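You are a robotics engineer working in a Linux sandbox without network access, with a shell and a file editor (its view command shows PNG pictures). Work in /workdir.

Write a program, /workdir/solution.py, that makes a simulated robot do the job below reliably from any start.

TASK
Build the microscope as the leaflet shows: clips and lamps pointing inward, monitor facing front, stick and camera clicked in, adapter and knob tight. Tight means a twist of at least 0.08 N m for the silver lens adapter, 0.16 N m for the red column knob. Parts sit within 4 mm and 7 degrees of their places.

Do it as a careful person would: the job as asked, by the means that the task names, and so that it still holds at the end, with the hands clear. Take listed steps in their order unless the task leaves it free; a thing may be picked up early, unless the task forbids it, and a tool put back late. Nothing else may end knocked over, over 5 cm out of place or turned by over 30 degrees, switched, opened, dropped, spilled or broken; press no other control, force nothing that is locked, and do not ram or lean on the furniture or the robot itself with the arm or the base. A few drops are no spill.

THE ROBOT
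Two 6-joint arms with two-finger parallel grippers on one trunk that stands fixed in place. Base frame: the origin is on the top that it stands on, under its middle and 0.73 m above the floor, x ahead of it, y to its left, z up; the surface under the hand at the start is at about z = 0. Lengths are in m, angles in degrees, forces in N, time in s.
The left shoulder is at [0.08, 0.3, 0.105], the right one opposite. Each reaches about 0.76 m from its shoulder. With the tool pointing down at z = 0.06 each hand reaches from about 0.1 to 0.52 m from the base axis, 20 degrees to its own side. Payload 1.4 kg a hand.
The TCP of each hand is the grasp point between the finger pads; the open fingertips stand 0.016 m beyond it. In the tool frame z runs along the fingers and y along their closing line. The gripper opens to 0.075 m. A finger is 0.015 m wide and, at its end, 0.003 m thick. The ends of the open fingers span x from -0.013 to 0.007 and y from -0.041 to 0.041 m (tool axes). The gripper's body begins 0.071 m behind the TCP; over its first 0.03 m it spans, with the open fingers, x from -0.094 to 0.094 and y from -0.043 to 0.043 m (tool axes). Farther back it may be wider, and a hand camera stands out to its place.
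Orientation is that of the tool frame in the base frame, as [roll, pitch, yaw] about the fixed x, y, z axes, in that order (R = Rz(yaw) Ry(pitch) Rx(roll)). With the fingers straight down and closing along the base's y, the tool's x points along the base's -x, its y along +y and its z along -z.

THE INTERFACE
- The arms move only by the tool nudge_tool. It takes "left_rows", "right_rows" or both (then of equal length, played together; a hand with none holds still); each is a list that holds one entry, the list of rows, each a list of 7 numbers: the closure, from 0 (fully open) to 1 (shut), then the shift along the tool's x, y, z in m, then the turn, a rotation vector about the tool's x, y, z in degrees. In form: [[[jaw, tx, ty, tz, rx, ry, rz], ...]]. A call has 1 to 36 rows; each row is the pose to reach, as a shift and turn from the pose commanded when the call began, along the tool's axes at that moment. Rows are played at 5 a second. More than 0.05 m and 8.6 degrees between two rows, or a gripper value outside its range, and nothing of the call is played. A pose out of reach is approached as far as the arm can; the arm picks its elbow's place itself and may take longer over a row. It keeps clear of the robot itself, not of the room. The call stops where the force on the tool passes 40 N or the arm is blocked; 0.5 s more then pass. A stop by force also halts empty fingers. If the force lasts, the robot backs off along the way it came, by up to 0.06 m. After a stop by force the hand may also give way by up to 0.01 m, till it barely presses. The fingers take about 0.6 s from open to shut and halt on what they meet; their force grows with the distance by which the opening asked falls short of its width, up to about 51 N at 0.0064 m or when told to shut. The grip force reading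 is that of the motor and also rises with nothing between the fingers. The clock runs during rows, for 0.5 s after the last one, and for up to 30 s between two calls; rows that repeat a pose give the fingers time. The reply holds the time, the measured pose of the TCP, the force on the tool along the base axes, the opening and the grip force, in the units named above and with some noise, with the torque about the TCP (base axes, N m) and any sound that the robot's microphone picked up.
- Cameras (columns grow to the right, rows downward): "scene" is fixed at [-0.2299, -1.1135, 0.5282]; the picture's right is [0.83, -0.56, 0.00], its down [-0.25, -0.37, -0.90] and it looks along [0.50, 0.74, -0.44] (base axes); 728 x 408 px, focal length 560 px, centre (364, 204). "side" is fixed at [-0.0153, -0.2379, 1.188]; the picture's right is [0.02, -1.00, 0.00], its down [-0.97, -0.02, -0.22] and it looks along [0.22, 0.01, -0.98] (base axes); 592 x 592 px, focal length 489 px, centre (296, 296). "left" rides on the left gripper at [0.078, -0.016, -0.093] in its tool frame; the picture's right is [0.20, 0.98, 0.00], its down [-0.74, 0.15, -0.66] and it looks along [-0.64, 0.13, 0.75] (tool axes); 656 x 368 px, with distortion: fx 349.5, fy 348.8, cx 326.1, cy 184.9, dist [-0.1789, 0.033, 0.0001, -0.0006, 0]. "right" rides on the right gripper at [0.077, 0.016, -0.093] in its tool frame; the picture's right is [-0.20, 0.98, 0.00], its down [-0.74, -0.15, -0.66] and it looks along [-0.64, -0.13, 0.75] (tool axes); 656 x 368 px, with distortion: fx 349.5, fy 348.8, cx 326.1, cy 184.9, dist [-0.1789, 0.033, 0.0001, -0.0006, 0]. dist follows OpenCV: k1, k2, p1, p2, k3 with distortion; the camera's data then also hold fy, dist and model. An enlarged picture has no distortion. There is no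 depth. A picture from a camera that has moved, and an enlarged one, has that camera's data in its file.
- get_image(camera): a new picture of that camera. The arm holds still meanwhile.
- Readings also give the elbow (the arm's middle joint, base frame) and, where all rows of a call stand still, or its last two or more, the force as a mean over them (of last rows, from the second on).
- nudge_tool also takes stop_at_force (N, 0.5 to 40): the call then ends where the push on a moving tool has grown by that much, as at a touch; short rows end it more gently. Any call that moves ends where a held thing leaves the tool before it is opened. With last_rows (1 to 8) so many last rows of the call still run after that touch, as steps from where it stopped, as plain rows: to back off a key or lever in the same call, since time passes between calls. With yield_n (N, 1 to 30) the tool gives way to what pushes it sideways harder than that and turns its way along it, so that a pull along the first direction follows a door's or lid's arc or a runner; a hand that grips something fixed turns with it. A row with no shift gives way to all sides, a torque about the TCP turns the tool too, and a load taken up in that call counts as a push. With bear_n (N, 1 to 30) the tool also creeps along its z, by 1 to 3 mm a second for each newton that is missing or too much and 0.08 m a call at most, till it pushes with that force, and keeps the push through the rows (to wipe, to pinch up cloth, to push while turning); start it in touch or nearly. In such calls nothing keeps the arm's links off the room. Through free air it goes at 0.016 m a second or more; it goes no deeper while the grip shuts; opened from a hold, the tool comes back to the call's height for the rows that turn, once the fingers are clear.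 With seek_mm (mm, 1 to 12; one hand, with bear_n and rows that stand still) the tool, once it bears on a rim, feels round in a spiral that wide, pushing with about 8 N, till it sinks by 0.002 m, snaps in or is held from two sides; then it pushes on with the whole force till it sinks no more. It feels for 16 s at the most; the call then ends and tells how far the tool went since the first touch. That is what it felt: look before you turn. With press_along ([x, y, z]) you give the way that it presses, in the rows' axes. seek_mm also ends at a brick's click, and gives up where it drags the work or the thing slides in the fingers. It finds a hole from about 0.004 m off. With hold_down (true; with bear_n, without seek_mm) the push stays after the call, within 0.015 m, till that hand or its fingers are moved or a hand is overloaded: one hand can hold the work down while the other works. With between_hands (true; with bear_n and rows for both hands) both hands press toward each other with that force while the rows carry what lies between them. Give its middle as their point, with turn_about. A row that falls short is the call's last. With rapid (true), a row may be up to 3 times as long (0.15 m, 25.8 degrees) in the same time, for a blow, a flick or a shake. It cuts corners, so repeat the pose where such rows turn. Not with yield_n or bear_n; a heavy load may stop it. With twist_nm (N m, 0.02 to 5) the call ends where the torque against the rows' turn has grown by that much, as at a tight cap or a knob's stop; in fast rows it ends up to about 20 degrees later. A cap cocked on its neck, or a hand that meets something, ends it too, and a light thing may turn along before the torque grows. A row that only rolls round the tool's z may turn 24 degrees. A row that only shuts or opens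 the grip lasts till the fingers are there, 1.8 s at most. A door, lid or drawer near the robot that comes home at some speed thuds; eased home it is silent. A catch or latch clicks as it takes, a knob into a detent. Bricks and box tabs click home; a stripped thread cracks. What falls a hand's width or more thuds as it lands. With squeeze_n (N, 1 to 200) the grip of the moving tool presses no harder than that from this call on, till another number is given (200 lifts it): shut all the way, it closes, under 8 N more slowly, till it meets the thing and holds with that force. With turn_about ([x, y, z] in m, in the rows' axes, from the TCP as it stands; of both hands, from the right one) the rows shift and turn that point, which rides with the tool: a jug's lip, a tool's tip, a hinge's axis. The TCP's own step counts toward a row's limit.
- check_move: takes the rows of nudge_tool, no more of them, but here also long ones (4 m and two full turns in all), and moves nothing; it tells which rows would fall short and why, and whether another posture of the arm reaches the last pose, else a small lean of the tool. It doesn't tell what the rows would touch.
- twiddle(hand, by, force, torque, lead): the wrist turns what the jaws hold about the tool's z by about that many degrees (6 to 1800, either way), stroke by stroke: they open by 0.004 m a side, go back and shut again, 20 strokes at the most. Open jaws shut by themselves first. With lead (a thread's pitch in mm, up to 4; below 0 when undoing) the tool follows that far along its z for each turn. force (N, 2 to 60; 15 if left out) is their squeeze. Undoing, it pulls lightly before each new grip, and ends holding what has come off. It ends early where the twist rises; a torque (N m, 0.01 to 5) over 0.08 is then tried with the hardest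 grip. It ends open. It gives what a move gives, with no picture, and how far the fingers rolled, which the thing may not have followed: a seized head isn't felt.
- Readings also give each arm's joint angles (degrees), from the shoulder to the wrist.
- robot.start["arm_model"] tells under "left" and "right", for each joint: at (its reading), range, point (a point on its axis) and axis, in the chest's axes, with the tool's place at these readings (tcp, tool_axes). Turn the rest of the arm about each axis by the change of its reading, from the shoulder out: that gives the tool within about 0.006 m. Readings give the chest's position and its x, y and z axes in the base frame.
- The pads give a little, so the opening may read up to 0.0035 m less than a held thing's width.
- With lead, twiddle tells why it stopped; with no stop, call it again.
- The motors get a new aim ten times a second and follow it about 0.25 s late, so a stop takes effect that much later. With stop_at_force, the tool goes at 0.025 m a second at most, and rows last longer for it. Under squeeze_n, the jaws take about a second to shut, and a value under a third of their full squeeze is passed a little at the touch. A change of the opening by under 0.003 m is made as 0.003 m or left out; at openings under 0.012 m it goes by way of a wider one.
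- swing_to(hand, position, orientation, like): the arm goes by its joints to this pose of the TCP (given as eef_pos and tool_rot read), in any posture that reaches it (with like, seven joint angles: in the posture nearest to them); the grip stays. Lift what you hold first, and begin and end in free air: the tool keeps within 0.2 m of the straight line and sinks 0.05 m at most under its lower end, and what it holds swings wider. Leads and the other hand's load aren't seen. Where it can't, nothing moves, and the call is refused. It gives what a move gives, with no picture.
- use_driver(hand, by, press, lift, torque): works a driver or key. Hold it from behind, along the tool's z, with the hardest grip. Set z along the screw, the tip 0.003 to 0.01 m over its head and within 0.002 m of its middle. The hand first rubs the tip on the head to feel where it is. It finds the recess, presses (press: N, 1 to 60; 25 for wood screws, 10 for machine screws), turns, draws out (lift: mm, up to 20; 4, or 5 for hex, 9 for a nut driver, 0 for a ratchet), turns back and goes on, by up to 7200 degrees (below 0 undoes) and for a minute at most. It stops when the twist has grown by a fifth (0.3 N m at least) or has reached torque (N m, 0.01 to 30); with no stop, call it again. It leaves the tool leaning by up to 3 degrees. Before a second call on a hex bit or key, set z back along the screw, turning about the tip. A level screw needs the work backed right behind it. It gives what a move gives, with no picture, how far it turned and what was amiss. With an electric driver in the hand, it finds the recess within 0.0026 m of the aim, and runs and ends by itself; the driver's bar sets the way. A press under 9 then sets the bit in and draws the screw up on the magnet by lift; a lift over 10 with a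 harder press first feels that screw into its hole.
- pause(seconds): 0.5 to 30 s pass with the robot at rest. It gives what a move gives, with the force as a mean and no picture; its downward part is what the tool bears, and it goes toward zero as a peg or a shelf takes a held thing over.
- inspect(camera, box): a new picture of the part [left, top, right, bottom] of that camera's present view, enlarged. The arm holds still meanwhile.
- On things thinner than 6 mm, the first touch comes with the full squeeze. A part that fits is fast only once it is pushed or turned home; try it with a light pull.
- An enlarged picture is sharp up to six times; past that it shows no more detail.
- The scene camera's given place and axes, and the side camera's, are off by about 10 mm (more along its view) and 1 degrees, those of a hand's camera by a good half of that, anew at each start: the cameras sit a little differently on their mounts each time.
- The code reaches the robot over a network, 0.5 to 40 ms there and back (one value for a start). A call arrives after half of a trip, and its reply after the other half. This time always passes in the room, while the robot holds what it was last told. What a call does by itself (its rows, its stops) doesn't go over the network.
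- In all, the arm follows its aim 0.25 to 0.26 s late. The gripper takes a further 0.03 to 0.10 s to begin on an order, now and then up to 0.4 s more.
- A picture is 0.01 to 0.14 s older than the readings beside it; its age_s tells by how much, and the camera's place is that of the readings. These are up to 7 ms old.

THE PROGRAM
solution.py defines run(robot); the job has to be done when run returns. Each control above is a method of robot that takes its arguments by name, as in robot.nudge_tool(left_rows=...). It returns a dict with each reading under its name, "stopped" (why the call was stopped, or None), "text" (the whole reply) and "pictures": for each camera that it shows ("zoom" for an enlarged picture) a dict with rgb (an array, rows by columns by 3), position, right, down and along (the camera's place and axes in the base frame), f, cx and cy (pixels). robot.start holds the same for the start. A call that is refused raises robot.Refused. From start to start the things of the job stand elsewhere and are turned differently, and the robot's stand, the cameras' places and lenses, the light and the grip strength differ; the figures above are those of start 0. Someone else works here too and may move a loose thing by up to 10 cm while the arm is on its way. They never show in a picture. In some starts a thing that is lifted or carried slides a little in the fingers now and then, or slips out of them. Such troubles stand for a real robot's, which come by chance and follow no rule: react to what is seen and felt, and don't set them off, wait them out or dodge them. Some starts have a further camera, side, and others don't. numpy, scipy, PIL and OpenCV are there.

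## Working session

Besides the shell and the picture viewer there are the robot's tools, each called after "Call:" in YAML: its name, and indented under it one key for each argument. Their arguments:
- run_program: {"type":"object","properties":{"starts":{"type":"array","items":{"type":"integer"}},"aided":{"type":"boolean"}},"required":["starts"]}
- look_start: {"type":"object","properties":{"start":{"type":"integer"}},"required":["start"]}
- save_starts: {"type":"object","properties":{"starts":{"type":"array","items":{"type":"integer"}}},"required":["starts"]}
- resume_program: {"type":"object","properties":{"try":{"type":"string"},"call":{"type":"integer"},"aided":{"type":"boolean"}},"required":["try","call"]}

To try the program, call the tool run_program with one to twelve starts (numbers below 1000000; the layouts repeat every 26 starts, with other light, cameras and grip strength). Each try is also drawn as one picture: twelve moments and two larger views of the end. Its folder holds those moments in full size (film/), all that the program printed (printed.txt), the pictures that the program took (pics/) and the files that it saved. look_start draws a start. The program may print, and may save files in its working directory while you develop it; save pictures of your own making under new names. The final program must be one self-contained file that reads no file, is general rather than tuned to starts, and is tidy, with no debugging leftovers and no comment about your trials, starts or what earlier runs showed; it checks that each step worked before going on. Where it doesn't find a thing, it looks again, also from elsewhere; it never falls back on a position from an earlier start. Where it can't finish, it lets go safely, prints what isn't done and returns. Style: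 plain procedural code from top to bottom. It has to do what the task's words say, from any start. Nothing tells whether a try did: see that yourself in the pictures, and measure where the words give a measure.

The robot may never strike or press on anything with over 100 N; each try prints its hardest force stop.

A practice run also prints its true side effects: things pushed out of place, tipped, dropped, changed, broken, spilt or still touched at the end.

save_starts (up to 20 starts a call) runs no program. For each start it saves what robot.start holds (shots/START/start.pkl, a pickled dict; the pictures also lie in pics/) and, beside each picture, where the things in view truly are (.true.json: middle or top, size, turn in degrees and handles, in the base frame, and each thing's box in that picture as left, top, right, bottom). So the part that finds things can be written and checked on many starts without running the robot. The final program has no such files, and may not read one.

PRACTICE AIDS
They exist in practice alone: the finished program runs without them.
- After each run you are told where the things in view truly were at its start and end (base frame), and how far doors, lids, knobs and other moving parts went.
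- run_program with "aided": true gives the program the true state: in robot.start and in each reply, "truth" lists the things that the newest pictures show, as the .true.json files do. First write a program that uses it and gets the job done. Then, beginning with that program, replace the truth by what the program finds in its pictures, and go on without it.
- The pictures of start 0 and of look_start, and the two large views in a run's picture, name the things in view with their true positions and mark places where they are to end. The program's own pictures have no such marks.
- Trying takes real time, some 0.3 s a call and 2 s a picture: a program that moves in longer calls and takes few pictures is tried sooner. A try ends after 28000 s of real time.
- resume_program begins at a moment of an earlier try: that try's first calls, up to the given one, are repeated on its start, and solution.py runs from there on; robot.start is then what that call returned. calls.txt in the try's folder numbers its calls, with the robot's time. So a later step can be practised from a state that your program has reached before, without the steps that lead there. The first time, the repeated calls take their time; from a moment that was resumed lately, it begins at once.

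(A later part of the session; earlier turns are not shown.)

```bash
cd /workdir && ls -la . dev runs tmp 2>/dev/null | head -120
```

```text
.:
total 40
drwxr-xr-x  8 agent agent 4096 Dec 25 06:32 .
drwxr-xr-x 22 root  root  4096 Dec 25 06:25 ..
drwxr-xr-x  3 agent agent 4096 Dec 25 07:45 dev
drwxr-xr-x  2 agent agent 4096 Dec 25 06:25 pics
drwxr-xr-x 12 agent agent 4096 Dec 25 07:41 runs
drwxr-xr-x 28 agent agent 4096 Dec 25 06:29 shots
-rw-r--r--  1 agent agent 1061 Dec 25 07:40 solution.py
drwxr-xr-x  3 agent agent 4096 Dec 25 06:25 start0
drwxr-xr-x  2 agent agent 4096 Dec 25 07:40 tmp

dev:
total 68
drwxr-xr-x 3 agent agent 4096 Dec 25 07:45 .
drwxr-xr-x 8 agent agent 4096 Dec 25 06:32 ..
drwxr-xr-x 2 agent agent 4096 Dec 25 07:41 __pycache__
-rw-r--r-- 1 agent agent 4562 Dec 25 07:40 k.py
-rw-r--r-- 1 agent agent  851 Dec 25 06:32 kin0.py
-rw-r--r-- 1 agent agent 4171 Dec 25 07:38 models0.py
-rw-r--r-- 1 agent agent  849 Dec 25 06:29 mont.py
-rw-r--r-- 1 agent agent 1325 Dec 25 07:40 sample.py
-rw-r--r-- 1 agent agent  977 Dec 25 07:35 t1.py
-rw-r--r-- 1 agent agent 4084 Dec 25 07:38 t2.py
-rw-r--r-- 1 agent agent  991 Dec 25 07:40 t3.py
-rw-r--r-- 1 agent agent 1259 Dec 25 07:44 t4.py
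-rw-r--r-- 1 agent agent 2346 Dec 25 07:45 t5.py
-rw-r--r-- 1 agent agent 7477 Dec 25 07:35 v.py

runs:
total 48
drwxr-xr-x 12 agent agent 4096 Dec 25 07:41 .
drwxr-xr-x  8 agent agent 4096 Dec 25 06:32 ..
drwxr-xr-x  3 agent agent 4096 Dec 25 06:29 003_start5
drwxr-xr-x  4 agent agent 4096 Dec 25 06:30 004_start5
drwxr-xr-x  4 agent agent 4096 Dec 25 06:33 005_start5
drwxr-xr-x  4 agent agent 4096 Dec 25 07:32 006_start5
drwxr-xr-x  4 agent agent 4096 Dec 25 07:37 007_start1
drwxr-xr-x  4 agent agent 4096 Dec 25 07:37 007_start2
drwxr-xr-x  4 agent agent 4096 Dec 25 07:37 007_start20
drwxr-xr-x  4 agent agent 4096 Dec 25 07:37 007_start21
drwxr-xr-x  4 agent agent 4096 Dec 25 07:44 008_start18
drwxr-xr-x  4 agent agent 4096 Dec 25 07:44 008_start21

tmp:
total 14864
drwxr-xr-x 2 agent agent    4096 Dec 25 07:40 .
drwxr-xr-x 8 agent agent    4096 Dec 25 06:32 ..
-rw-r--r-- 1 agent agent 2447183 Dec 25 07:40 a.png
-rw-r--r-- 1 agent agent 2691460 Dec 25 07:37 b.png
-rw-r--r-- 1 agent agent    3962 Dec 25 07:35 baseT.pkl
-rw-r--r-- 1 agent agent     508 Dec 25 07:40 basep.pkl
-rw-r--r-- 1 agent agent 4402249 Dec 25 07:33 c.png
-rw-r--r-- 1 agent agent    3087 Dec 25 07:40 calq.pkl
-rw-r--r-- 1 agent agent  490505 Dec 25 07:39 fit_adapter.png
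-rw-r--r-- 1 agent agent  405652 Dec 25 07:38 fit_arm.png
-rw-r--r-- 1 agent agent  426918 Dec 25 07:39 fit_bracket.png
-rw-r--r-- 1 agent agent  410731 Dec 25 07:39 fit_camera.png
-rw-r--r-- 1 agent agent  282658 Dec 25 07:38 fit_clip.png
-rw-r--r-- 1 agent agent  283661 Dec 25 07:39 fit_holder.png
-rw-r--r-- 1 agent agent  448480 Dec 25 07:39 fit_knob.png
-rw-r--r-- 1 agent agent  331012 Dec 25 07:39 fit_lamp.png
-rw-r--r-- 1 agent agent  368465 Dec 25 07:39 fit_lens.png
-rw-r--r-- 1 agent agent  328171 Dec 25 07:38 fit_long.png
-rw-r--r-- 1 agent agent  390768 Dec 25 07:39 fit_monitor.png
-rw-r--r-- 1 agent agent  381303 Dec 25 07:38 fit_plate.png
-rw-r--r-- 1 agent agent  403962 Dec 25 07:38 fit_short.png
-rw-r--r-- 1 agent agent  362029 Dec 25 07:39 fit_stand.png
-rw-r--r-- 1 agent agent  302559 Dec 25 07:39 fit_stick.png
```

```bash
cd /workdir && cat dev/k.py && cat dev/v.py
```

```text
import numpy as np
from scipy.spatial.transform import Rotation
np.set_printoptions(precision=4,suppress=True,linewidth=170)
def rot(v):
    return Rotation.from_rotvec(np.array(v,float)).as_matrix()
def rotvec(R):
    return Rotation.from_matrix(R).as_rotvec()
def pose(p=(0,0,0),R=np.eye(3)):
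    T=np.eye(4); T[:3,:3]=R; T[:3,3]=p; return T
def inv(T):
    return pose(-T[:3,:3].T@T[:3,3],T[:3,:3].T)
def apply(T,P):
    return np.asarray(P)@T[:3,:3].T+T[:3,3]
def flat(x,y,yaw,z=0):
    return pose((x,y,z),rot((0,0,np.radians(yaw))))
SH={'left':np.array([0.06,0.3,0.105]),'right':np.array([0.06,-0.3,0.105])}
SIGN={'left':np.array([-1,1,1,1,-1,-1]),'right':np.ones(6)}
ZERO=np.array([0,0,90,90,90,0.])
LO=np.radians([-145,-85,-85,-175,-85,-115]); HI=np.radians([145,115,82,-5,85,115])
def joints(r,h):
    return np.radians((np.array(r[h+'_joint angles'])[[0,1,3,4,5,6]]-ZERO)*SIGN[h])
def fk_all(h,q):
    ax=[(0,0,1),(0,1,0),(0,1,0),(0,1,0),(-1,0,0),(0,0,-1)]
    off=[SH[h],(0.02,0,0),(0,0,0.264),(0.245,0,0.06),(0,0,-0.074),(0,0,0)]
    T=np.eye(4); out=[]
    for a,o,v in zip(ax,off,q):
        T=T@pose(o,rot(np.array(a)*v)); out.append(T)
    out.append(T@pose((-0.044,0,-0.1662),np.diag([-1,1,-1.])))
    return out
def fk(h,q): return fk_all(h,q)[-1]
def ik(h,T):
    T=np.asarray(T); z=T[...,:3,2]; y=T[...,:3,1]
    W=T[...,:3,3]-0.1662*z-0.044*T[...,:3,0]-SH[h]
    q1=np.arctan2(W[...,1],W[...,0]); c,s=np.cos(q1),np.sin(q1)
    out=z[...,0]*c+z[...,1]*s; side=-z[...,0]*s+z[...,1]*c
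    q5=-np.arcsin(np.clip(side,-1,1))
    pitch=np.arctan2(-out,-z[...,2])
    a=np.stack([np.cos(pitch)*c,np.cos(pitch)*s,-np.sin(pitch)],-1)
    q6=np.arctan2((y*a).sum(-1),-(T[...,:3,0]*a).sum(-1))
    r=np.hypot(W[...,0],W[...,1])-0.02+0.074*np.sin(pitch); hz=W[...,2]+0.074*np.cos(pitch)
    L1,L2=0.264,np.hypot(0.245,0.06); d=np.hypot(r,hz)
    with np.errstate(invalid='ignore'):
        q2=np.arctan2(r,hz)-np.arccos((L1*L1+d*d-L2*L2)/(2*L1*d))
        q3=np.arccos((d*d-L1*L1-L2*L2)/(2*L1*L2))-np.arctan2(0.245,0.06)
    return np.stack([q1,q2,q3,pitch-q2-q3,q5,q6],-1)
def read_pose(r,h):
    return pose(r[h+'_eef_pos'],Rotation.from_euler('xyz',r[h+'_tool_rot'],degrees=True).as_matrix())
def cam_pose(p):
    R=np.array([p['right'],p['down'],p['along']]).T
    U,_,V=np.linalg.svd(R)
    return pose(p['position'],U@V)
def margin(q):
    return np.degrees(np.nan_to_num(np.minimum(q-LO,HI-q),nan=-9).min(-1))
class Arm:
    def __init__(s,robot,h):
        s.robot=robot; s.h=h; s.r=robot.start; s.cmd=read_pose(s.r,h); s.jaw=0
    def play(s,poses,**kw):
        for i in range(0,len(poses),36):
            rows=[]
            for T in poses[i:i+36]:
                D=inv(s.cmd)@T; rows.append([s.jaw,*map(float,D[:3,3]),*map(float,np.degrees(rotvec(D[:3,:3])))])
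            s.r=s.robot.nudge_tool(**{s.h+'_rows':[rows]},**kw); s.cmd=poses[i:i+36][-1]
            if s.r['stopped']: print('STOPPED',s.r['stopped']); s.cmd=read_pose(s.r,s.h)
        return s.r
    def goq(s,q,hold=2):
        q0=ik(s.h,s.cmd); n=2
        while True:
            P=[fk(s.h,q0+(q-q0)*t) for t in np.linspace(0,1,n)]
            if all(np.linalg.norm(a[:3,3]-b[:3,3])<0.035 and np.linalg.norm(rotvec(a[:3,:3].T@b[:3,:3]))<0.13 for a,b in zip(P,P[1:])): break
            n+=1
        return s.play(P[1:]+[P[-1]]*hold)
    def rise(s,z=0.3):
        T=s.cmd.copy(); P=[]; q1=ik(s.h,T)[0]; ax=np.array([np.sin(q1),-np.cos(q1),0])
        while T[2,3]<z:
            T=T.copy(); T[2,3]+=0.015
            while not ik(s.h,T)[3]<np.radians(-8): T[:3,:3]=rot(ax*0.01)@T[:3,:3]
            P.append(T)
        return s.play(P)
if __name__=='__main__':
    import pickle
    for st in (0,1,5,14):
        d=pickle.load(open(f'shots/{st}/start.pkl','rb'))
        for h in SH:
            q=joints(d,h); T=read_pose(d,h); D=inv(T)@fk(h,q)
            print(st,h,np.degrees(q),np.degrees(ik(h,T)-q),D[:3,3],np.degrees(rotvec(D[:3,:3])))
            X=inv(T)@cam_pose(d['pictures'][h]); print('    ',X[:3,3],np.degrees(rotvec(X[:3,:3])))
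    for i in range(5):
        q=LO+(HI-LO)*np.random.rand(6); print(np.degrees(q),np.degrees(ik('right',fk('right',q))-q))
def fk_many(h,Q):
    ax=[(0,0,1),(0,1,0),(0,1,0),(0,1,0),(-1,0,0),(0,0,-1)]
    off=[SH[h],(0.02,0,0),(0,0,0.264),(0.245,0,0.06),(0,0,-0.074),(0,0,0)]
    T=np.eye(4); out=[]
    for i,(a,o) in enumerate(zip(ax,off)):
        S=np.tile(pose(o),(len(Q),1,1)); S[:,:3,:3]=rot(np.outer(Q[:,i],a)); T=T@S; out.append(T)
    out.append(T@pose((-0.044,0,-0.1662),np.diag([-1,1,-1.])))
    return np.stack(out,1)
import numpy as np, cv2
from scipy.spatial import ConvexHull
from k import *
MM=0.001
def hull(points):
    eq=ConvexHull(points).equations
    return eq[np.unique(eq.round(5),axis=0,return_index=True)[1]]
def block(x0,x1,y0,y1,z0,z1,edges='tbs',at=np.eye(4)):
    c=apply(at,MM*np.array([(x,y,z) for z in (z0,z1) for x,y in ((x0,y0),(x1,y0),(x1,y1),(x0,y1))]))
    pairs={'b':[(i,(i+1)%4) for i in range(4)],'t':[(4+i,4+(i+1)%4) for i in range(4)],'s':[(i,i+4) for i in range(4)]}
    return dict(corners=c,lines=[(c[i],c[j]) for e in edges for i,j in pairs[e]],rings=[],flanks=[],holes=[])
def drum(r,z0,z1,x=0,y=0,edges='tbs',at=np.eye(4),r1=None):
    r1=r if r1 is None else r1
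    T=at@pose((x*MM,y*MM,0)); a=np.arange(20)*np.pi/10
    c=apply(T,MM*np.array([(q*np.cos(t),q*np.sin(t),z) for q,z in ((r,z0),(r1,z1)) for t in a]))
    rings=[(T@pose((0,0,z*MM)),q*MM) for e,q,z in (('b',r,z0),('t',r1,z1)) if e in edges]
    return dict(corners=c,lines=[],rings=rings,flanks=[(T,r*MM,r1*MM,z0*MM,z1*MM)] if 's' in edges else [],holes=[])
def cut(solid,*holes):
    for h in holes: h['flanks']=[]
    return dict(solid,holes=list(holes))
def shape(*solids,lines=(),step=0.0020003,planes=True):
    every=[b for s in solids for b in [s]+s['holes']]
    P,D=[np.zeros((0,3))],[np.zeros((0,3))]
    for a,b in [l for s in every for l in s['lines']]+[MM*np.array(l,float) for l in lines]:
        n=max(3,int(np.linalg.norm(b-a)/step)); t=(np.arange(n)+1)/(n+1)
        P.append(a+np.outer(t,b-a)); D.append(np.tile((b-a)/np.linalg.norm(b-a),(n,1)))
    for T,r in [l for s in every for l in s['rings']]:
        t=np.linspace(0,2*np.pi,max(16,int(2*np.pi*r/step)),endpoint=False)
        P.append(apply(T,np.c_[r*np.cos(t),r*np.sin(t),0*t])); D.append(np.c_[-np.sin(t),np.cos(t),0*t]@T[:3,:3].T)
    S=dict(P=np.vstack(P),D=np.vstack(D),flanks=[l for s in every for l in s['flanks']],step=step,solids=solids)
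    if planes:
        S['bodies']=[(hull(s['corners']),[hull(h['corners']) for h in s['holes']]) for s in solids]
    return S
def edge_points(S,eye):
    P,D=[S['P']],[S['D']]
    for T,r0,r1,z0,z1 in S['flanks']:
        e=apply(inv(T),eye); d=np.hypot(e[0],e[1]); re=r0+(r1-r0)*(e[2]-z0)/(z1-z0)
        if d>abs(re):
            n=max(3,int(abs(z1-z0)/S['step'])); t=(np.arange(n)+1)/(n+1)
            for sg in (1,-1):
                w=np.arctan2(e[1],e[0])+sg*np.arccos(re/d)
                a,b=apply(T,[(r0*np.cos(w),r0*np.sin(w),z0),(r1*np.cos(w),r1*np.sin(w),z1)])
                P.append(a+np.outer(t,b-a)); D.append(np.tile((b-a)/np.linalg.norm(b-a),(n,1)))
    return np.vstack(P),np.vstack(D)
def span(planes,eye,rays,grow):
    den=rays@planes[:,:3].T; num=grow-planes[:,3]-planes[:,:3]@eye
    t=num/np.where(np.abs(den)<1e-12,1e-12,den)
    return np.where(den<=-1e-12,t,-9).max(1),np.where(den>-1e-12,t,9).min(1)
def hidden(P,things,grow=-0.00015):
    out=np.zeros(len(P),bool)
    for S,T,*g in things:
        g=g[0] if g else grow
        eye=inv(T)[:3,3]; rays=P@T[:3,:3]
        for planes,holes in S['bodies']:
            a,b=span(planes,eye,rays,g); a=np.maximum(a,0); b=np.minimum(b,1); hit=b>a
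            for h in holes if hit.any() else ():
                c,d=span(h,eye,rays,0.0002); hit&=~((c<=a)&(d>=b))
            out|=hit
    return out
def project(pic,P):
    return P[...,:2]/np.maximum(P[...,2:],1e-3)*pic['f']+[pic['cx']-0.5,pic['cy']-0.5]
def normals(P,D):
    t=D[:,:2]*P[:,2:]-P[:,:2]*D[:,2:]; L=np.linalg.norm(t,axis=1)+1e-12
    return np.c_[-t[:,1],t[:,0]]/L[:,None],L/P[:,2]
def visible(pic,S,T,others=(),border=4):
    P,D=edge_points(S,inv(T)[:3,3]); C=apply(T,P); u=project(pic,C); h,w=pic['rgb'].shape[:2]
    n,L=normals(C,D@T[:3,:3].T)
    ok=(C[:,2]>0.01)&(u>border).all(1)&(u<[w-1-border,h-1-border]).all(1)&(L>0.15)
    i=np.flatnonzero(ok); i=i[~hidden(C[i],[(S,T),*others])]
    return i,P[i],D[i],u[i],n[i]
def smooth(pic):
    if 'soft' not in pic: pic['soft']=cv2.GaussianBlur(pic['rgb'].astype(np.float32),(0,0),0.7)
    return pic['soft']
def profiles(pic,u,n,reach):
    s=np.arange(-reach-2,reach+3); t=np.c_[n[:,1],-n[:,0]]; col=0
    for k in (-2,-1,0,1,2):
        g=(u[:,None]+s[None,:,None]*n[:,None]+k*t[:,None]).astype(np.float32)
        col=col+cv2.remap(smooth(pic),g[...,0],g[...,1],cv2.INTER_LINEAR,borderMode=cv2.BORDER_REPLICATE)/5
    grad=np.linalg.norm(col[:,2:]-col[:,:-2],axis=2)/np.sqrt(3)
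    return grad,col[:,1:-1].mean(2)
def find_edges(pic,u,n,reach):
    grad,level=profiles(pic,u,n,reach)
    a,b,c=grad[:,:-2],grad[:,1:-1],grad[:,2:]
    off=np.arange(-reach,reach+1)+np.clip(0.5*(a-c)/np.minimum(a-2*b+c,-1e-6),-0.5,0.5)
    con=b/(2.0+0.05*level[:,1:-1])
    return off,np.where((b>=a)&(b>c)&(con>0.6),con*con/(con*con+4),0)
def twist(x):
    return pose(x[:3],rot(x[3:]))
def untwist(T):
    return np.r_[T[:3,3],rotvec(T[:3,:3])]
def jacobian(pic,T,P,n):
    C=apply(T,P); g=np.c_[n,-(n*C[:,:2]).sum(1)/C[:,2]]*pic['f']/C[:,2:]
    g=g@T[:3,:3]
    return np.c_[g,np.cross(P,g)]
def matches(pic,S,T,others,reach):
    i,P,D,u,n=visible(pic,S,T,others)
    if len(i)==0: return i,P,n,u,np.zeros(0),np.zeros(0)
    off,st=find_edges(pic,u,n,reach)
    q=st*np.exp(-0.5*(off/(0.5*reach))**2); j=q.argmax(1); k=np.arange(len(j))
    return i,P,n,u,off[k,j],st[k,j]
def refine(pic,S,T,prior,others=(),reaches=(10,7,5,3,3,2),T0=None):
    T0=T if T0 is None else T0
    for reach in reaches:
        i,P,n,u,off,st=matches(pic,S,T,others,reach)
        if len(i)<8: return T,0,np.zeros((6,6))
        goal=((u*n).sum(1)+off)
        for k in range(4):
            e=goal-(project(pic,apply(T,P))*n).sum(1); J=jacobian(pic,T,P,n)
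            w=st/(1+(e/(0.25*reach if k else 0.5*reach))**2)**2/(0.5*reach)**2
            H=J.T@(J*w[:,None])
            T=T@twist(np.linalg.solve(H+prior,J.T@(w*e)-prior@untwist(inv(T0)@T)))
    return T,np.mean(st*np.exp(-0.5*(e/0.8)**2)),H
def gradient_maps(pic,blur):
    key=('grad',blur)
    if key not in pic:
        img=cv2.GaussianBlur(pic['rgb'].astype(np.float32),(0,0),blur)
        gx=cv2.Sobel(img,-1,1,0,scale=0.25); gy=cv2.Sobel(img,-1,0,1,scale=0.25); lev=2+0.05*img.mean(2)
        xx,xy,yy=(gx*gx).mean(2),(gx*gy).mean(2),(gy*gy).mean(2); tot=(xx+yy)*blur**2/lev**2; maps=[]
        for a in np.arange(12)*np.pi/12:
            c,s=np.cos(a),np.sin(a); frac=(xx*c*c+2*xy*c*s+yy*s*s)/(xx+yy+1e-6)
            maps.append(frac**4*tot/(tot+4))
        pic[key]=np.array(maps,np.float32)
    return pic[key]
def shift_search(pic,S,T,others,px,blur=1.5,count=3,every=1):
    i,P,D,u,n=visible(pic,S,T,others); M=gradient_maps(pic,blur)
    M=np.pad(M,((0,0),(px,px),(px,px))); b=np.round(np.arctan2(n[:,1],n[:,0])/np.pi*12).astype(int)%12
    acc=np.zeros((2*px+1,2*px+1),np.float32); U=u.round().astype(int)
    for k,(x,y) in list(zip(b,U))[::every]: acc+=M[k,y:y+2*px+1,x:x+2*px+1]
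    out=[]; mid=apply(T,P).mean(0) if len(P) else T[:3,3]
    for _ in range(count):
        y,x=np.unravel_index(acc.argmax(),acc.shape); acc[max(0,y-6):y+7,max(0,x-6):x+7]=0
        out.append(((x-px)/pic['f'],(y-px)/pic['f'],mid))
    return out
def draw(pic,things,scale=2,others=(),colour=(0,255,255)):
    im=cv2.resize(pic['rgb'][...,::-1],None,fx=scale,fy=scale,interpolation=cv2.INTER_CUBIC)
    for k,(S,T) in enumerate(things):
        i,P,D,u,n=visible(pic,S,T,[t for j,t in enumerate(things) if j!=k]+list(others))
        for x,y in (u+0.5)*scale-0.5: cv2.circle(im,(int(x*8),int(y*8)),8,colour,-1,cv2.LINE_AA,3)
    return im
```

```bash
cd /workdir && cat dev/models0.py dev/t2.py dev/t4.py dev/t5.py dev/sample.py solution.py dev/mont.py; cat start0/pics/000_scene.true.json | head -60
```

```text
from v import *
RX=pose(R=rot((-np.pi/2,0,0)))   # local z -> +y
def base(p,**k):
    g=lambda n,v:p.setdefault(n,v)
    t=g('t',18); c=g('cx',68.5); cw=g('cw',11); ax=g('ax',-25); py=g('py',45); sy=g('sy',80); s=g('s',6.5); ux,uy=g('ux',52),g('uy',62); ua,ub=g('ua',6.5),g('ub',3); top=g('top',182)
    L,W=g('L',94),100
    holes=[block(ax-s,ax+s,y-s,y+s,t-12,t,'ts') for y in (sy,-sy)]+[block(ux-ua,ux+ua,uy-ub,uy+ub,t-10,t,'t')]
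    return shape(cut(block(-L,L,-W,W,0,t),*holes),block(c-cw,c+cw,-cw,cw,t,top,'ts'),drum(g('sr',4),top,g('st',194),c,0,'ts'),*[drum(g('pr',2.5),t,g('pt',38),ax,y,'ts') for y in (py,-py)],**k)
def plate(p,**k):
    g=lambda n,v:p.setdefault(n,v)
    return shape(cut(block(-g('a',55),p['a'],-g('b',28),p['b'],0,g('t',10)),*[drum(g('r',3),0,p['t'],x,0,'t') for x in (g('h',45),-p['h'])]),**k)
def clip(p,**k):
    g=lambda n,v:p.setdefault(n,v)
    return shape(cut(drum(g('R',7.5),0,g('h',14)),drum(g('r',3),0,p['h'],edges='t')),block(6,g('L',30.5),-g('w',4),p['w'],0,g('t',1.5),'t'),**k)
def sleeve(h):
    def f(p,**k):
        g=lambda n,v:p.setdefault(n,v)
        a,b=g('a',15),g('b',11.5); H=g('h',h)
        return shape(cut(block(-a,a,-a,a,0,H),block(-b,b,-b,b,0,H,'t')),**k)
    return f
def arm(p,**k):
    g=lambda n,v:p.setdefault(n,v)
    a,b,d,w,h=g('a',18.5),g('b',11.7),g('d',93.5),g('w',13),g('h',28); bt=g('bt',26); kx=g('kx',-43)
    return shape(cut(block(-a,a,-a,a,0,h),block(-b,b,-b,b,0,h,'t')),block(-d+20,-a,-w,w,g('bb',2),bt,''),cut(drum(g('R',25),0,h,-d,0),drum(g('r',18),0,h,-d,0,'t')),
        *[drum(g('kr',11),s*w,s*g('ky',24),kx,-g('kz',14),'ts',RX) for s in (1,-1)],lines=[[(-d+22,s*w,z),(-a,s*w,z)] for s in (1,-1) for z in (bt,p['bb'])],**k)
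def bracket(p,**k):
    g=lambda n,v:p.setdefault(n,v)
    a,b,h=g('a',18),g('b',11.8),g('h',16); x0,x1,w,H=g('x0',40),g('x1',147),g('w',11),g('H',22); s0,s1,sw=g('s0',44),g('s1',143),g('sw',7)
    return shape(cut(block(-a,a,-a,a,0,h),block(-b,b,-b,b,0,h,'t')),block(a,x0,-g('nw',11),p['nw'],0,g('nh',14),''),cut(block(x0,x1,-w,w,0,H),block(s0,s1,-sw,sw,5,H,'t')),
        lines=[[(a,s*p['nw'],z),(x0,s*p['nw'],z)] for s in (1,-1) for z in (0,p['nh'])],**k)
def lamp(p,**k):
    g=lambda n,v:p.setdefault(n,v)
    a,h=g('a',10.7),g('h',20); H=pose((g('hx',22)*MM,0,g('hz',66)*MM),rot((0,g('ha',2.2),0)))
    return shape(block(-a,a,-a,a,0,h),drum(g('r',3),h,g('sz',62),edges='s'),drum(g('hr',8.5),-g('h0',6),g('h1',8),at=H,edges='ts'),**k)
def stick(p,**k):
    g=lambda n,v:p.setdefault(n,v)
    a,b=g('a',8.8),g('b',4.3)
    return shape(block(-a,a,-b,b,0,g('h',36)),**k)
def holder(p,**k):
    g=lambda n,v:p.setdefault(n,v)
    return shape(block(-g('a',20),p['a'],-g('b',85),p['b'],g('z0',1),g('h',18)),**k)
def lens(p,**k):
    g=lambda n,v:p.setdefault(n,v)
    r,R,K=g('r',17.5),g('R',23),g('K',20); c0,c1,k1=g('c0',52),g('c1',57),g('k1',83)
    return shape(drum(g('r0',15),0,g('z0',3),edges='b',r1=r),drum(r,p['z0'],c0,edges='s'),drum(r,g('y0',10),g('y1',13),edges='tb'),drum(R,c0,c1),drum(K,c1,k1),drum(g('sr',12),k1,g('s1',90.5),edges='tb'),drum(p['sr'],p['s1'],g('h',92),edges='t',r1=g('tr',10.8)),**k)
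def adapter(p,**k):
    g=lambda n,v:p.setdefault(n,v)
    return shape(drum(g('R',17.8),0,g('z1',15)),drum(g('r',11.5),p['z1'],g('z2',22),edges='s'),drum(p['r'],p['z2'],g('h',24),edges='t',r1=g('tr',10)),**k)
def camera(p,**k):
    g=lambda n,v:p.setdefault(n,v)
    return shape(drum(g('R',21),0,g('z1',36)),drum(p['R'],p['z1'],g('z2',39),edges='ts'),drum(p['R'],p['z2'],g('h',41),edges='t',r1=g('tr',19)),**k)
def knob(p,**k):
    g=lambda n,v:p.setdefault(n,v)
    return shape(drum(g('r',13),0,g('z0',4),edges='b'),drum(g('R',15.7),p['z0'],g('z1',14.5)),drum(p['R'],p['z1'],g('h',18),edges='t',r1=g('tr',14)),**k)
def monitor(p,**k):
    g=lambda n,v:p.setdefault(n,v)
    a,b,h=g('a',6.8),g('b',49.8),g('h',80); w,z0,z1=g('w',46),g('z0',22),g('z1',76); x=-7
    c=[(x,-w,z0),(x,w,z0),(x,w,z1),(x,-w,z1)]
    return shape(block(-a,a,-b,b,g('zb',14),h,'ts'),lines=[(c[i],c[i-1]) for i in range(4)],**k)
def stand(p,**k):
    g=lambda n,v:p.setdefault(n,v)
    return shape(block(-g('a',18),p['a'],-g('b',56),p['b'],g('z0',1),g('h',19)),**k)
import pickle,time,sys,glob
from models0 import *
from mont import mont
def P(t,dyaw,off=(0,0,0),z=0): return flat(t['centre'][0],t['centre'][1],t['yaw']+dyaw,z)@pose(np.array(off)*MM)
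spec=dict(plate=(plate,'blue stage plate',0,(0,0,0),0,dict(a=55)),clip=(clip,'stage clip',0,(-11.5,0,0),0,dict(R=7.5)),
 long=(sleeve(78),'long column sleeve',0,(0,0,0),0,dict(a=15)),short=(sleeve(46),'short column sleeve',0,(0,0,0),0,dict(a=15)),
 arm=(arm,'focus arm',90,(50,0,0),0,dict(R=25,h=28)),bracket=(bracket,'grey monitor bracket',0,(-64.5,0,0),0,dict(a=18,x1=147)),
 lamp=(lamp,'spot lamp',0,(-10.5,0,0),0.018,dict(a=10.8)),stick=(stick,'red memory stick',90,(0,0,0),0.018,dict(a=8.8)),holder=(holder,'red memory stick',90,(0,60,0),0,dict(b=85,z0=1)),
 lens=(lens,'zoom lens',0,(0,0,0),0,dict(R=23,h=92)),adapter=(adapter,'silver lens adapter',0,(0,0,0),0,dict(R=17.8,h=24)),camera=(camera,'blue camera',0,(0,0,0),0,dict(R=21,h=41)),knob=(knob,'red column knob',0,(0,0,0),0,dict(R=15.7,h=18)),
 monitor=(monitor,'small monitor',90,(0,0,0),0.005,dict(b=49.8,zb=14,h=80)),stand=(stand,'small monitor',90,(0,0,0),0,dict(b=56,z0=1)))
def acquire(pic,S,T0,px,sig):
    best=None; prior=np.diag(1/np.array(sig)**2)
    for dx,dy,mid in shift_search(pic,S,T0,(),px,2.5,4):
        T=pose((dx*mid[2],dy*mid[2],0))@T0
        T,sc,H=refine(pic,S,T,prior,reaches=(10,7,5,3,3))
        if best is None or sc>best[1]: best=(T,sc)
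    return best
def bundle(fn,p,fixed,obs,sig,step,its=(5,4,3,3,2,2,2)):
    fn(p); free=[k for k in p if k not in fixed]; prior=np.diag(1/np.array(sig)**2); p0=dict(p)
    for reach in its:
        S=fn(p,step=step); Ss=[fn({**p,k:p[k]+1e-4},step=step,planes=False) for k in free]
        for _ in range(2):
          A=np.eye(len(free))/3**2; b=np.array([(p0[k]-p[k])/9 for k in free])
          if _: S=fn(p,step=step); Ss=[fn({**p,k:p[k]+1e-4},step=step,planes=False) for k in free]
          for o in obs:
            o['T'],o['sc'],H=refine(o['pic'],S,o['T'],prior,reaches=(reach,),T0=o['T0'])
            pic,T=o['pic'],o['T']; i,Q,n,u,off,st=matches(pic,S,T,(),reach)
            if len(i)<8: continue
            J=jacobian(pic,T,Q,n); eye=inv(T)[:3,3]
            G=np.array([(J[:,:3]*(edge_points(s,eye)[0][i]-Q)).sum(1)/1e-4 for s in Ss]).T
            w=st/(1+(off/(0.3*reach))**2)**2
            Hpp=J.T@(J*w[:,None])+prior; Hpg=J.T@(G*w[:,None]); K=np.linalg.solve(Hpp,Hpg)
            A+=G.T@(G*w[:,None])-Hpg.T@K; b+=G.T@(w*off)-K.T@(J.T@(w*off)-prior@untwist(inv(o['T0'])@T))
          d=np.linalg.solve(A,b)
          for k,x in zip(free,d): p[k]+=x
    sd=np.sqrt(np.diag(np.linalg.inv(A)))
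    print('  ',' '.join(f'{k}={p[k]:.2f}({s:.2f})' for k,s in zip(free,sd)),fixed)
    return fn(p,step=step)
if __name__=='__main__':
  logs=[pickle.load(open(f,'rb')) for f in sorted(glob.glob('/workdir/runs/00[67]*/log.pkl'))]
  for key in sys.argv[1:]:
    fn,name,dyaw,off,z,fixed=spec[key]; p=dict(fixed); S=fn(p,step=0.0010003); obs=[]; sig=[.01,.01,.01,.03,.03,.05]
    for log,th in logs:
        for l in log:
            if l['name'].rstrip('2')==name:
                pic=l['pic']; T0=inv(cam_pose(pic))@P(th[l['name']],dyaw,off,z)
                if 'hand' in l: T0=inv(twist(np.r_[np.array([-14,-4,8])*MM,np.radians([-1.5,1,0])]))@T0
                T,sc=acquire(pic,S,T0,int(min(150,0.03*pic['f']/T0[2,3])),sig)
                obs.append(dict(pic=pic,T=T,T0=pose(T[:3,3],T0[:3,:3]),sc=sc))
    print(key,np.array([o['sc'] for o in obs]).round(2)); m=np.median([o['sc'] for o in obs]); obs=[o for o in obs if o['sc']>0.65*m]
    S=bundle(fn,p,fixed,obs,sig,0.0010003); print('  ',np.array([o['sc'] for o in obs]).round(2))
    ims=[]
    for o in sorted(obs,key=lambda o:-o['pic']['f']/o['T'][2,3])[:3]:
        im=draw(o['pic'],[(S,o['T'])],2); u=project(o['pic'],apply(o['T'],S['P']))*2; a=np.maximum(u.min(0)-30,0).astype(int); b=(u.max(0)+30).astype(int)
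        im=im[a[1]:b[1],a[0]:b[0]]; ims.append(cv2.resize(im,None,fx=380/max(im.shape),fy=380/max(im.shape),interpolation=cv2.INTER_AREA))
    mont(ims,3,f'/workdir/tmp/fit_{key}.png')
from t2 import *
p=pickle.load(open('/workdir/tmp/basep.pkl','rb')); S=base(p,step=0.0040003)
prior=np.diag(1/np.array([.03,.03,.03,.1,.1,.1])**2)
def fit(pic,W,px=70,rolls=(-0.06,-0.03,0,0.03,0.06),dzs=(-0.015,0,0.015)):
    T0=inv(cam_pose(pic))@W; best=(T0,0)
    for roll in rolls:
      for dz in dzs:
        T1=pose((0,0,dz),rot((0,0,roll)))@T0
        for dx,dy,mid in shift_search(pic,S,T1,(),px,2.5,1):
            T=pose(R=rot((-dy,dx,0)))@T1
            T,sc,H=refine(pic,S,T,prior,reaches=(12,8,5,3))
            if sc>best[1]: best=(T,sc)
    return refine(pic,S,best[0],prior)
for f in sys.argv[1:]:
    log=pickle.load(open(f+'/log.pkl','rb')); best=(0,None)
    for l in log[:4]:
        for x in (0.29,0.35):
          for y in (-0.08,0,0.05):
            T,sc,H=fit(l['pic'],flat(x,y,0),100,(-0.1,0,0.1),(0,))
            if sc>best[0]: best=(sc,untwist(cam_pose(l['pic'])@T))
    print(best); W=flat(best[1][0],best[1][1],np.degrees(best[1][5]))
    for l in log:
        if l['name']!='fingers': l['T'],l['sc'],l['H']=fit(l['pic'],W)
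    print(np.array([l.get('sc',0) for l in log]).round(2))
    for l in log: l['pic']={k:v for k,v in l['pic'].items() if isinstance(k,str) and k!='soft'}
    pickle.dump((log,W),open(f+'/fit.pkl','wb'))
from t2 import *
from scipy.optimize import least_squares
AX=np.array([(0,0,1),(0,1,0),(0,1,0),(0,1,0),(-1,0,0),(0,0,-1.)])
def torque(h,Q):
    F=fk_many(h,Q); m=[0,1.4,1.0,0.45,0.4,0.75]; com=np.array([(0,0,0),(0,0,0.13),(0.12,0,0.05),(0.0,0,-0.05),(0,0,-0.01),(0,0,-0.08)])
    c=np.einsum('nkij,kj->nki',F[:,:6,:3,:3],com)+F[:,:6,:3,3]; a=np.einsum('nkij,kj->nki',F[:,:6,:3,:3],AX); out=np.zeros((len(Q),6))
    for j in range(6):
        for k in range(j,6): out[:,j]+=(np.cross(c[:,k]-F[:,j,:3,3],[0,0,-9.81*m[k]])*a[:,j]).sum(1)
    return out
if __name__=='__main__':
 for f in sys.argv[1:]:
  log,W=pickle.load(open(f+'/fit.pkl','rb'))
  for h in SH:
    L=[l for l in log if l['hand']==h and l['name']=='back']
    print(h,'backlash test: camera error in camera frame, mm/deg')
    E=np.array([untwist(inv(cam_pose(l['pic']))@W@inv(l['T'])) for l in L]); E=np.c_[E[:,:3]*1000,np.degrees(E[:,3:])]
    print((E-E.mean(0)).round(2)[:13] if f==sys.argv[1] and h=='left' else E.std(0))
    L=[l for l in log if l['hand']==h and l['name']=='cal' and l['sc']>0.4]
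    X0=inv(read_pose(L[0]['r'],h))@cam_pose(L[0]['pic'])
    Q=np.array([ik(h,cam_pose(l['pic'])@inv(X0)) for l in L]); tau=torque(h,Q)
    for mode in ('offs','comp','comp+sign'):
        def res(x,raw=False):
            dq=x[:6]+(tau*x[15:21] if 'comp' in mode else 0)+(np.tanh(tau/0.05)*x[21:27] if 'sign' in mode else 0)
            C=fk_many(h,Q+dq)[:,-1]@X0@twist(x[6:12]); Wb=W@flat(x[12],x[13],np.degrees(x[14])); out=[];E=[]
            for l,c in zip(L,C):
                e=untwist(inv(l['T'])@inv(c)@Wb); E.append(e)
                cov=np.linalg.inv(l['H'])*9+np.diag([3e-4]*3+[1e-3]*3)**2
                out.append(np.linalg.cholesky(np.linalg.inv(cov)).T@e)
            if raw: return np.array(E)
            return np.r_[np.concatenate(out),x[:6]/0.05,x[6:9]/0.005,x[9:12]/0.01,x[12:15]/0.05,x[15:]/0.05]
        s=least_squares(res,np.zeros(27),loss='soft_l1'); x=s.x; E=res(x,True)
        print(mode,'cost',round(s.cost,1),'med|err| mm',np.median(abs(E[:,:3]),0)*1000,'deg',np.degrees(np.median(abs(E[:,3:]),0)))
        print('    offs',np.degrees(x[:6]).round(2),'cam',(x[6:9]*1000).round(1),np.degrees(x[9:12]).round(2),'base',(x[12:14]*1000).round(1),np.degrees(x[14]).round(2),'comp',np.degrees(x[15:21]).round(2),'sign',np.degrees(x[21:27]).round(2))
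from k import *
import pickle,time
def sample(h,X,P,n,rng):
    Q=np.radians(rng.uniform([-80,-50,-60,-85,-70,-110],[80,70,60,-8,70,110],(400000,6))); F=fk_many(h,Q); T=F[:,-1]; C=T@X
    p=np.einsum('nji,nj->ni',C[:,:3,:3],P-C[:,:3,3]); s=1 if h=='right' else -1
    pts=np.einsum('nij,kj->nki',T[:,:3,:3],np.array([[0,0.04,0.016],[0,-0.04,0.016],[-0.1,0.05,-0.07],[-0.1,-0.05,-0.07],[0.09,0,-0.09],[-0.04,0,-0.25]]))+T[:,None,:3,3]
    ok=(pts[...,2].min(1)>0.25)&(pts[...,0].max(1)<0.52)&(pts[...,0].min(1)>0.15)&((s*pts[...,1]).max(1)<0.2)&(F[:,2,0,3]>-0.05)&(F[:,4,2,3]>0.3)
    ok&=(np.hypot(*(C[:,:2,3]-SH[h][:2]).T)>0.15)&(p[:,2]>0.2)&(p[:,2]<0.55)&(np.abs(p[:,0]/p[:,2])<0.45)&(np.abs(p[:,1]/p[:,2]+0.1)<0.25)
    Q=Q[ok]; print(h,len(Q)); sel=[0]
    while len(sel)<n: sel.append(np.linalg.norm(Q[:,None]-Q[sel],axis=2).min(1).argmax())
    Q=list(Q[sel]); out=[Q.pop(0)]
    while Q: out.append(Q.pop(int(np.argmin([np.abs(q-out[-1]).max() for q in Q]))))
    return np.array(out)
if __name__=='__main__':
    d=pickle.load(open('/workdir/shots/18/start.pkl','rb')); out={}
    for h in SH:
        X=inv(read_pose(d,h))@cam_pose(d['pictures'][h]); out[h]=sample(h,X,np.array([0.33,-0.05,0.04]),30,np.random.default_rng(0)); print(np.degrees(out[h]).std(0))
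    pickle.dump(out,open('/workdir/tmp/calq.pkl','wb'))
import sys, pickle
sys.path.insert(0,'/workdir/dev')
from k import *
def run(robot):
    log=[]; Q=pickle.load(open('/workdir/tmp/calq.pkl','rb'))
    A={h:Arm(robot,h) for h in SH}
    for a in A.values(): a.rise(0.3)
    def snap(a,name,box=(40,0,616,368)):
        z=robot.inspect(camera=a.h,box=list(box))['pictures']['zoom']
        log.append(dict(name=name,pic=z,hand=a.h,cmd=a.cmd,r={k:v for k,v in a.r.items() if k not in('pictures','truth')}))
    for h,a in A.items():
        a.goq(np.radians([40 if h=='left' else -40,-20,0,-30,0,0]))
    for h,a in A.items():
        for q in Q[h]:
            a.goq(q,3); snap(a,'cal')
        q=Q[h][15]; a.goq(q,3); snap(a,'back')
        for j in range(6):
            for s in (1,-1):
                d=np.zeros(6); d[j]=np.radians(5)*s; a.goq(q+d,1); a.goq(q,3); snap(a,'back')
        a.goq(np.radians([40 if h=='left' else -40,-20,0,-30,0,0]))
        for jaw in (0,0.25,0.5,0.75,1,0):
            a.jaw=jaw; a.play([a.cmd]*6); snap(a,'fingers',(100,80,560,368))
    pickle.dump(log,open('log.pkl','wb'))
import sys, cv2, numpy as np
def mont(files, cols, out, scale=1.0, labels=None):
    ims=[cv2.imread(f) if isinstance(f,str) else f for f in files]
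    ims=[cv2.resize(i,None,fx=scale,fy=scale,interpolation=cv2.INTER_AREA if scale<1 else cv2.INTER_CUBIC) if i is not None else np.zeros((10,10,3),np.uint8) for i in ims]
    h=max(i.shape[0] for i in ims); w=max(i.shape[1] for i in ims)
    rows=(len(ims)+cols-1)//cols
    M=np.zeros((rows*h,cols*w,3),np.uint8)
    for k,i in enumerate(ims):
        r,c=divmod(k,cols); M[r*h:r*h+i.shape[0],c*w:c*w+i.shape[1]]=i
        lab=labels[k] if labels else (files[k].split('/')[-1] if isinstance(files[k],str) else str(k))
        cv2.putText(M,lab,(c*w+4,r*h+16),0,0.5,(0,255,255),1)
    cv2.imwrite(out,M)
if __name__=='__main__':
    mont(sys.argv[4:],int(sys.argv[2]),sys.argv[1],float(sys.argv[3]))cat: start0/pics/000_scene.true.json: No such file or directory
```

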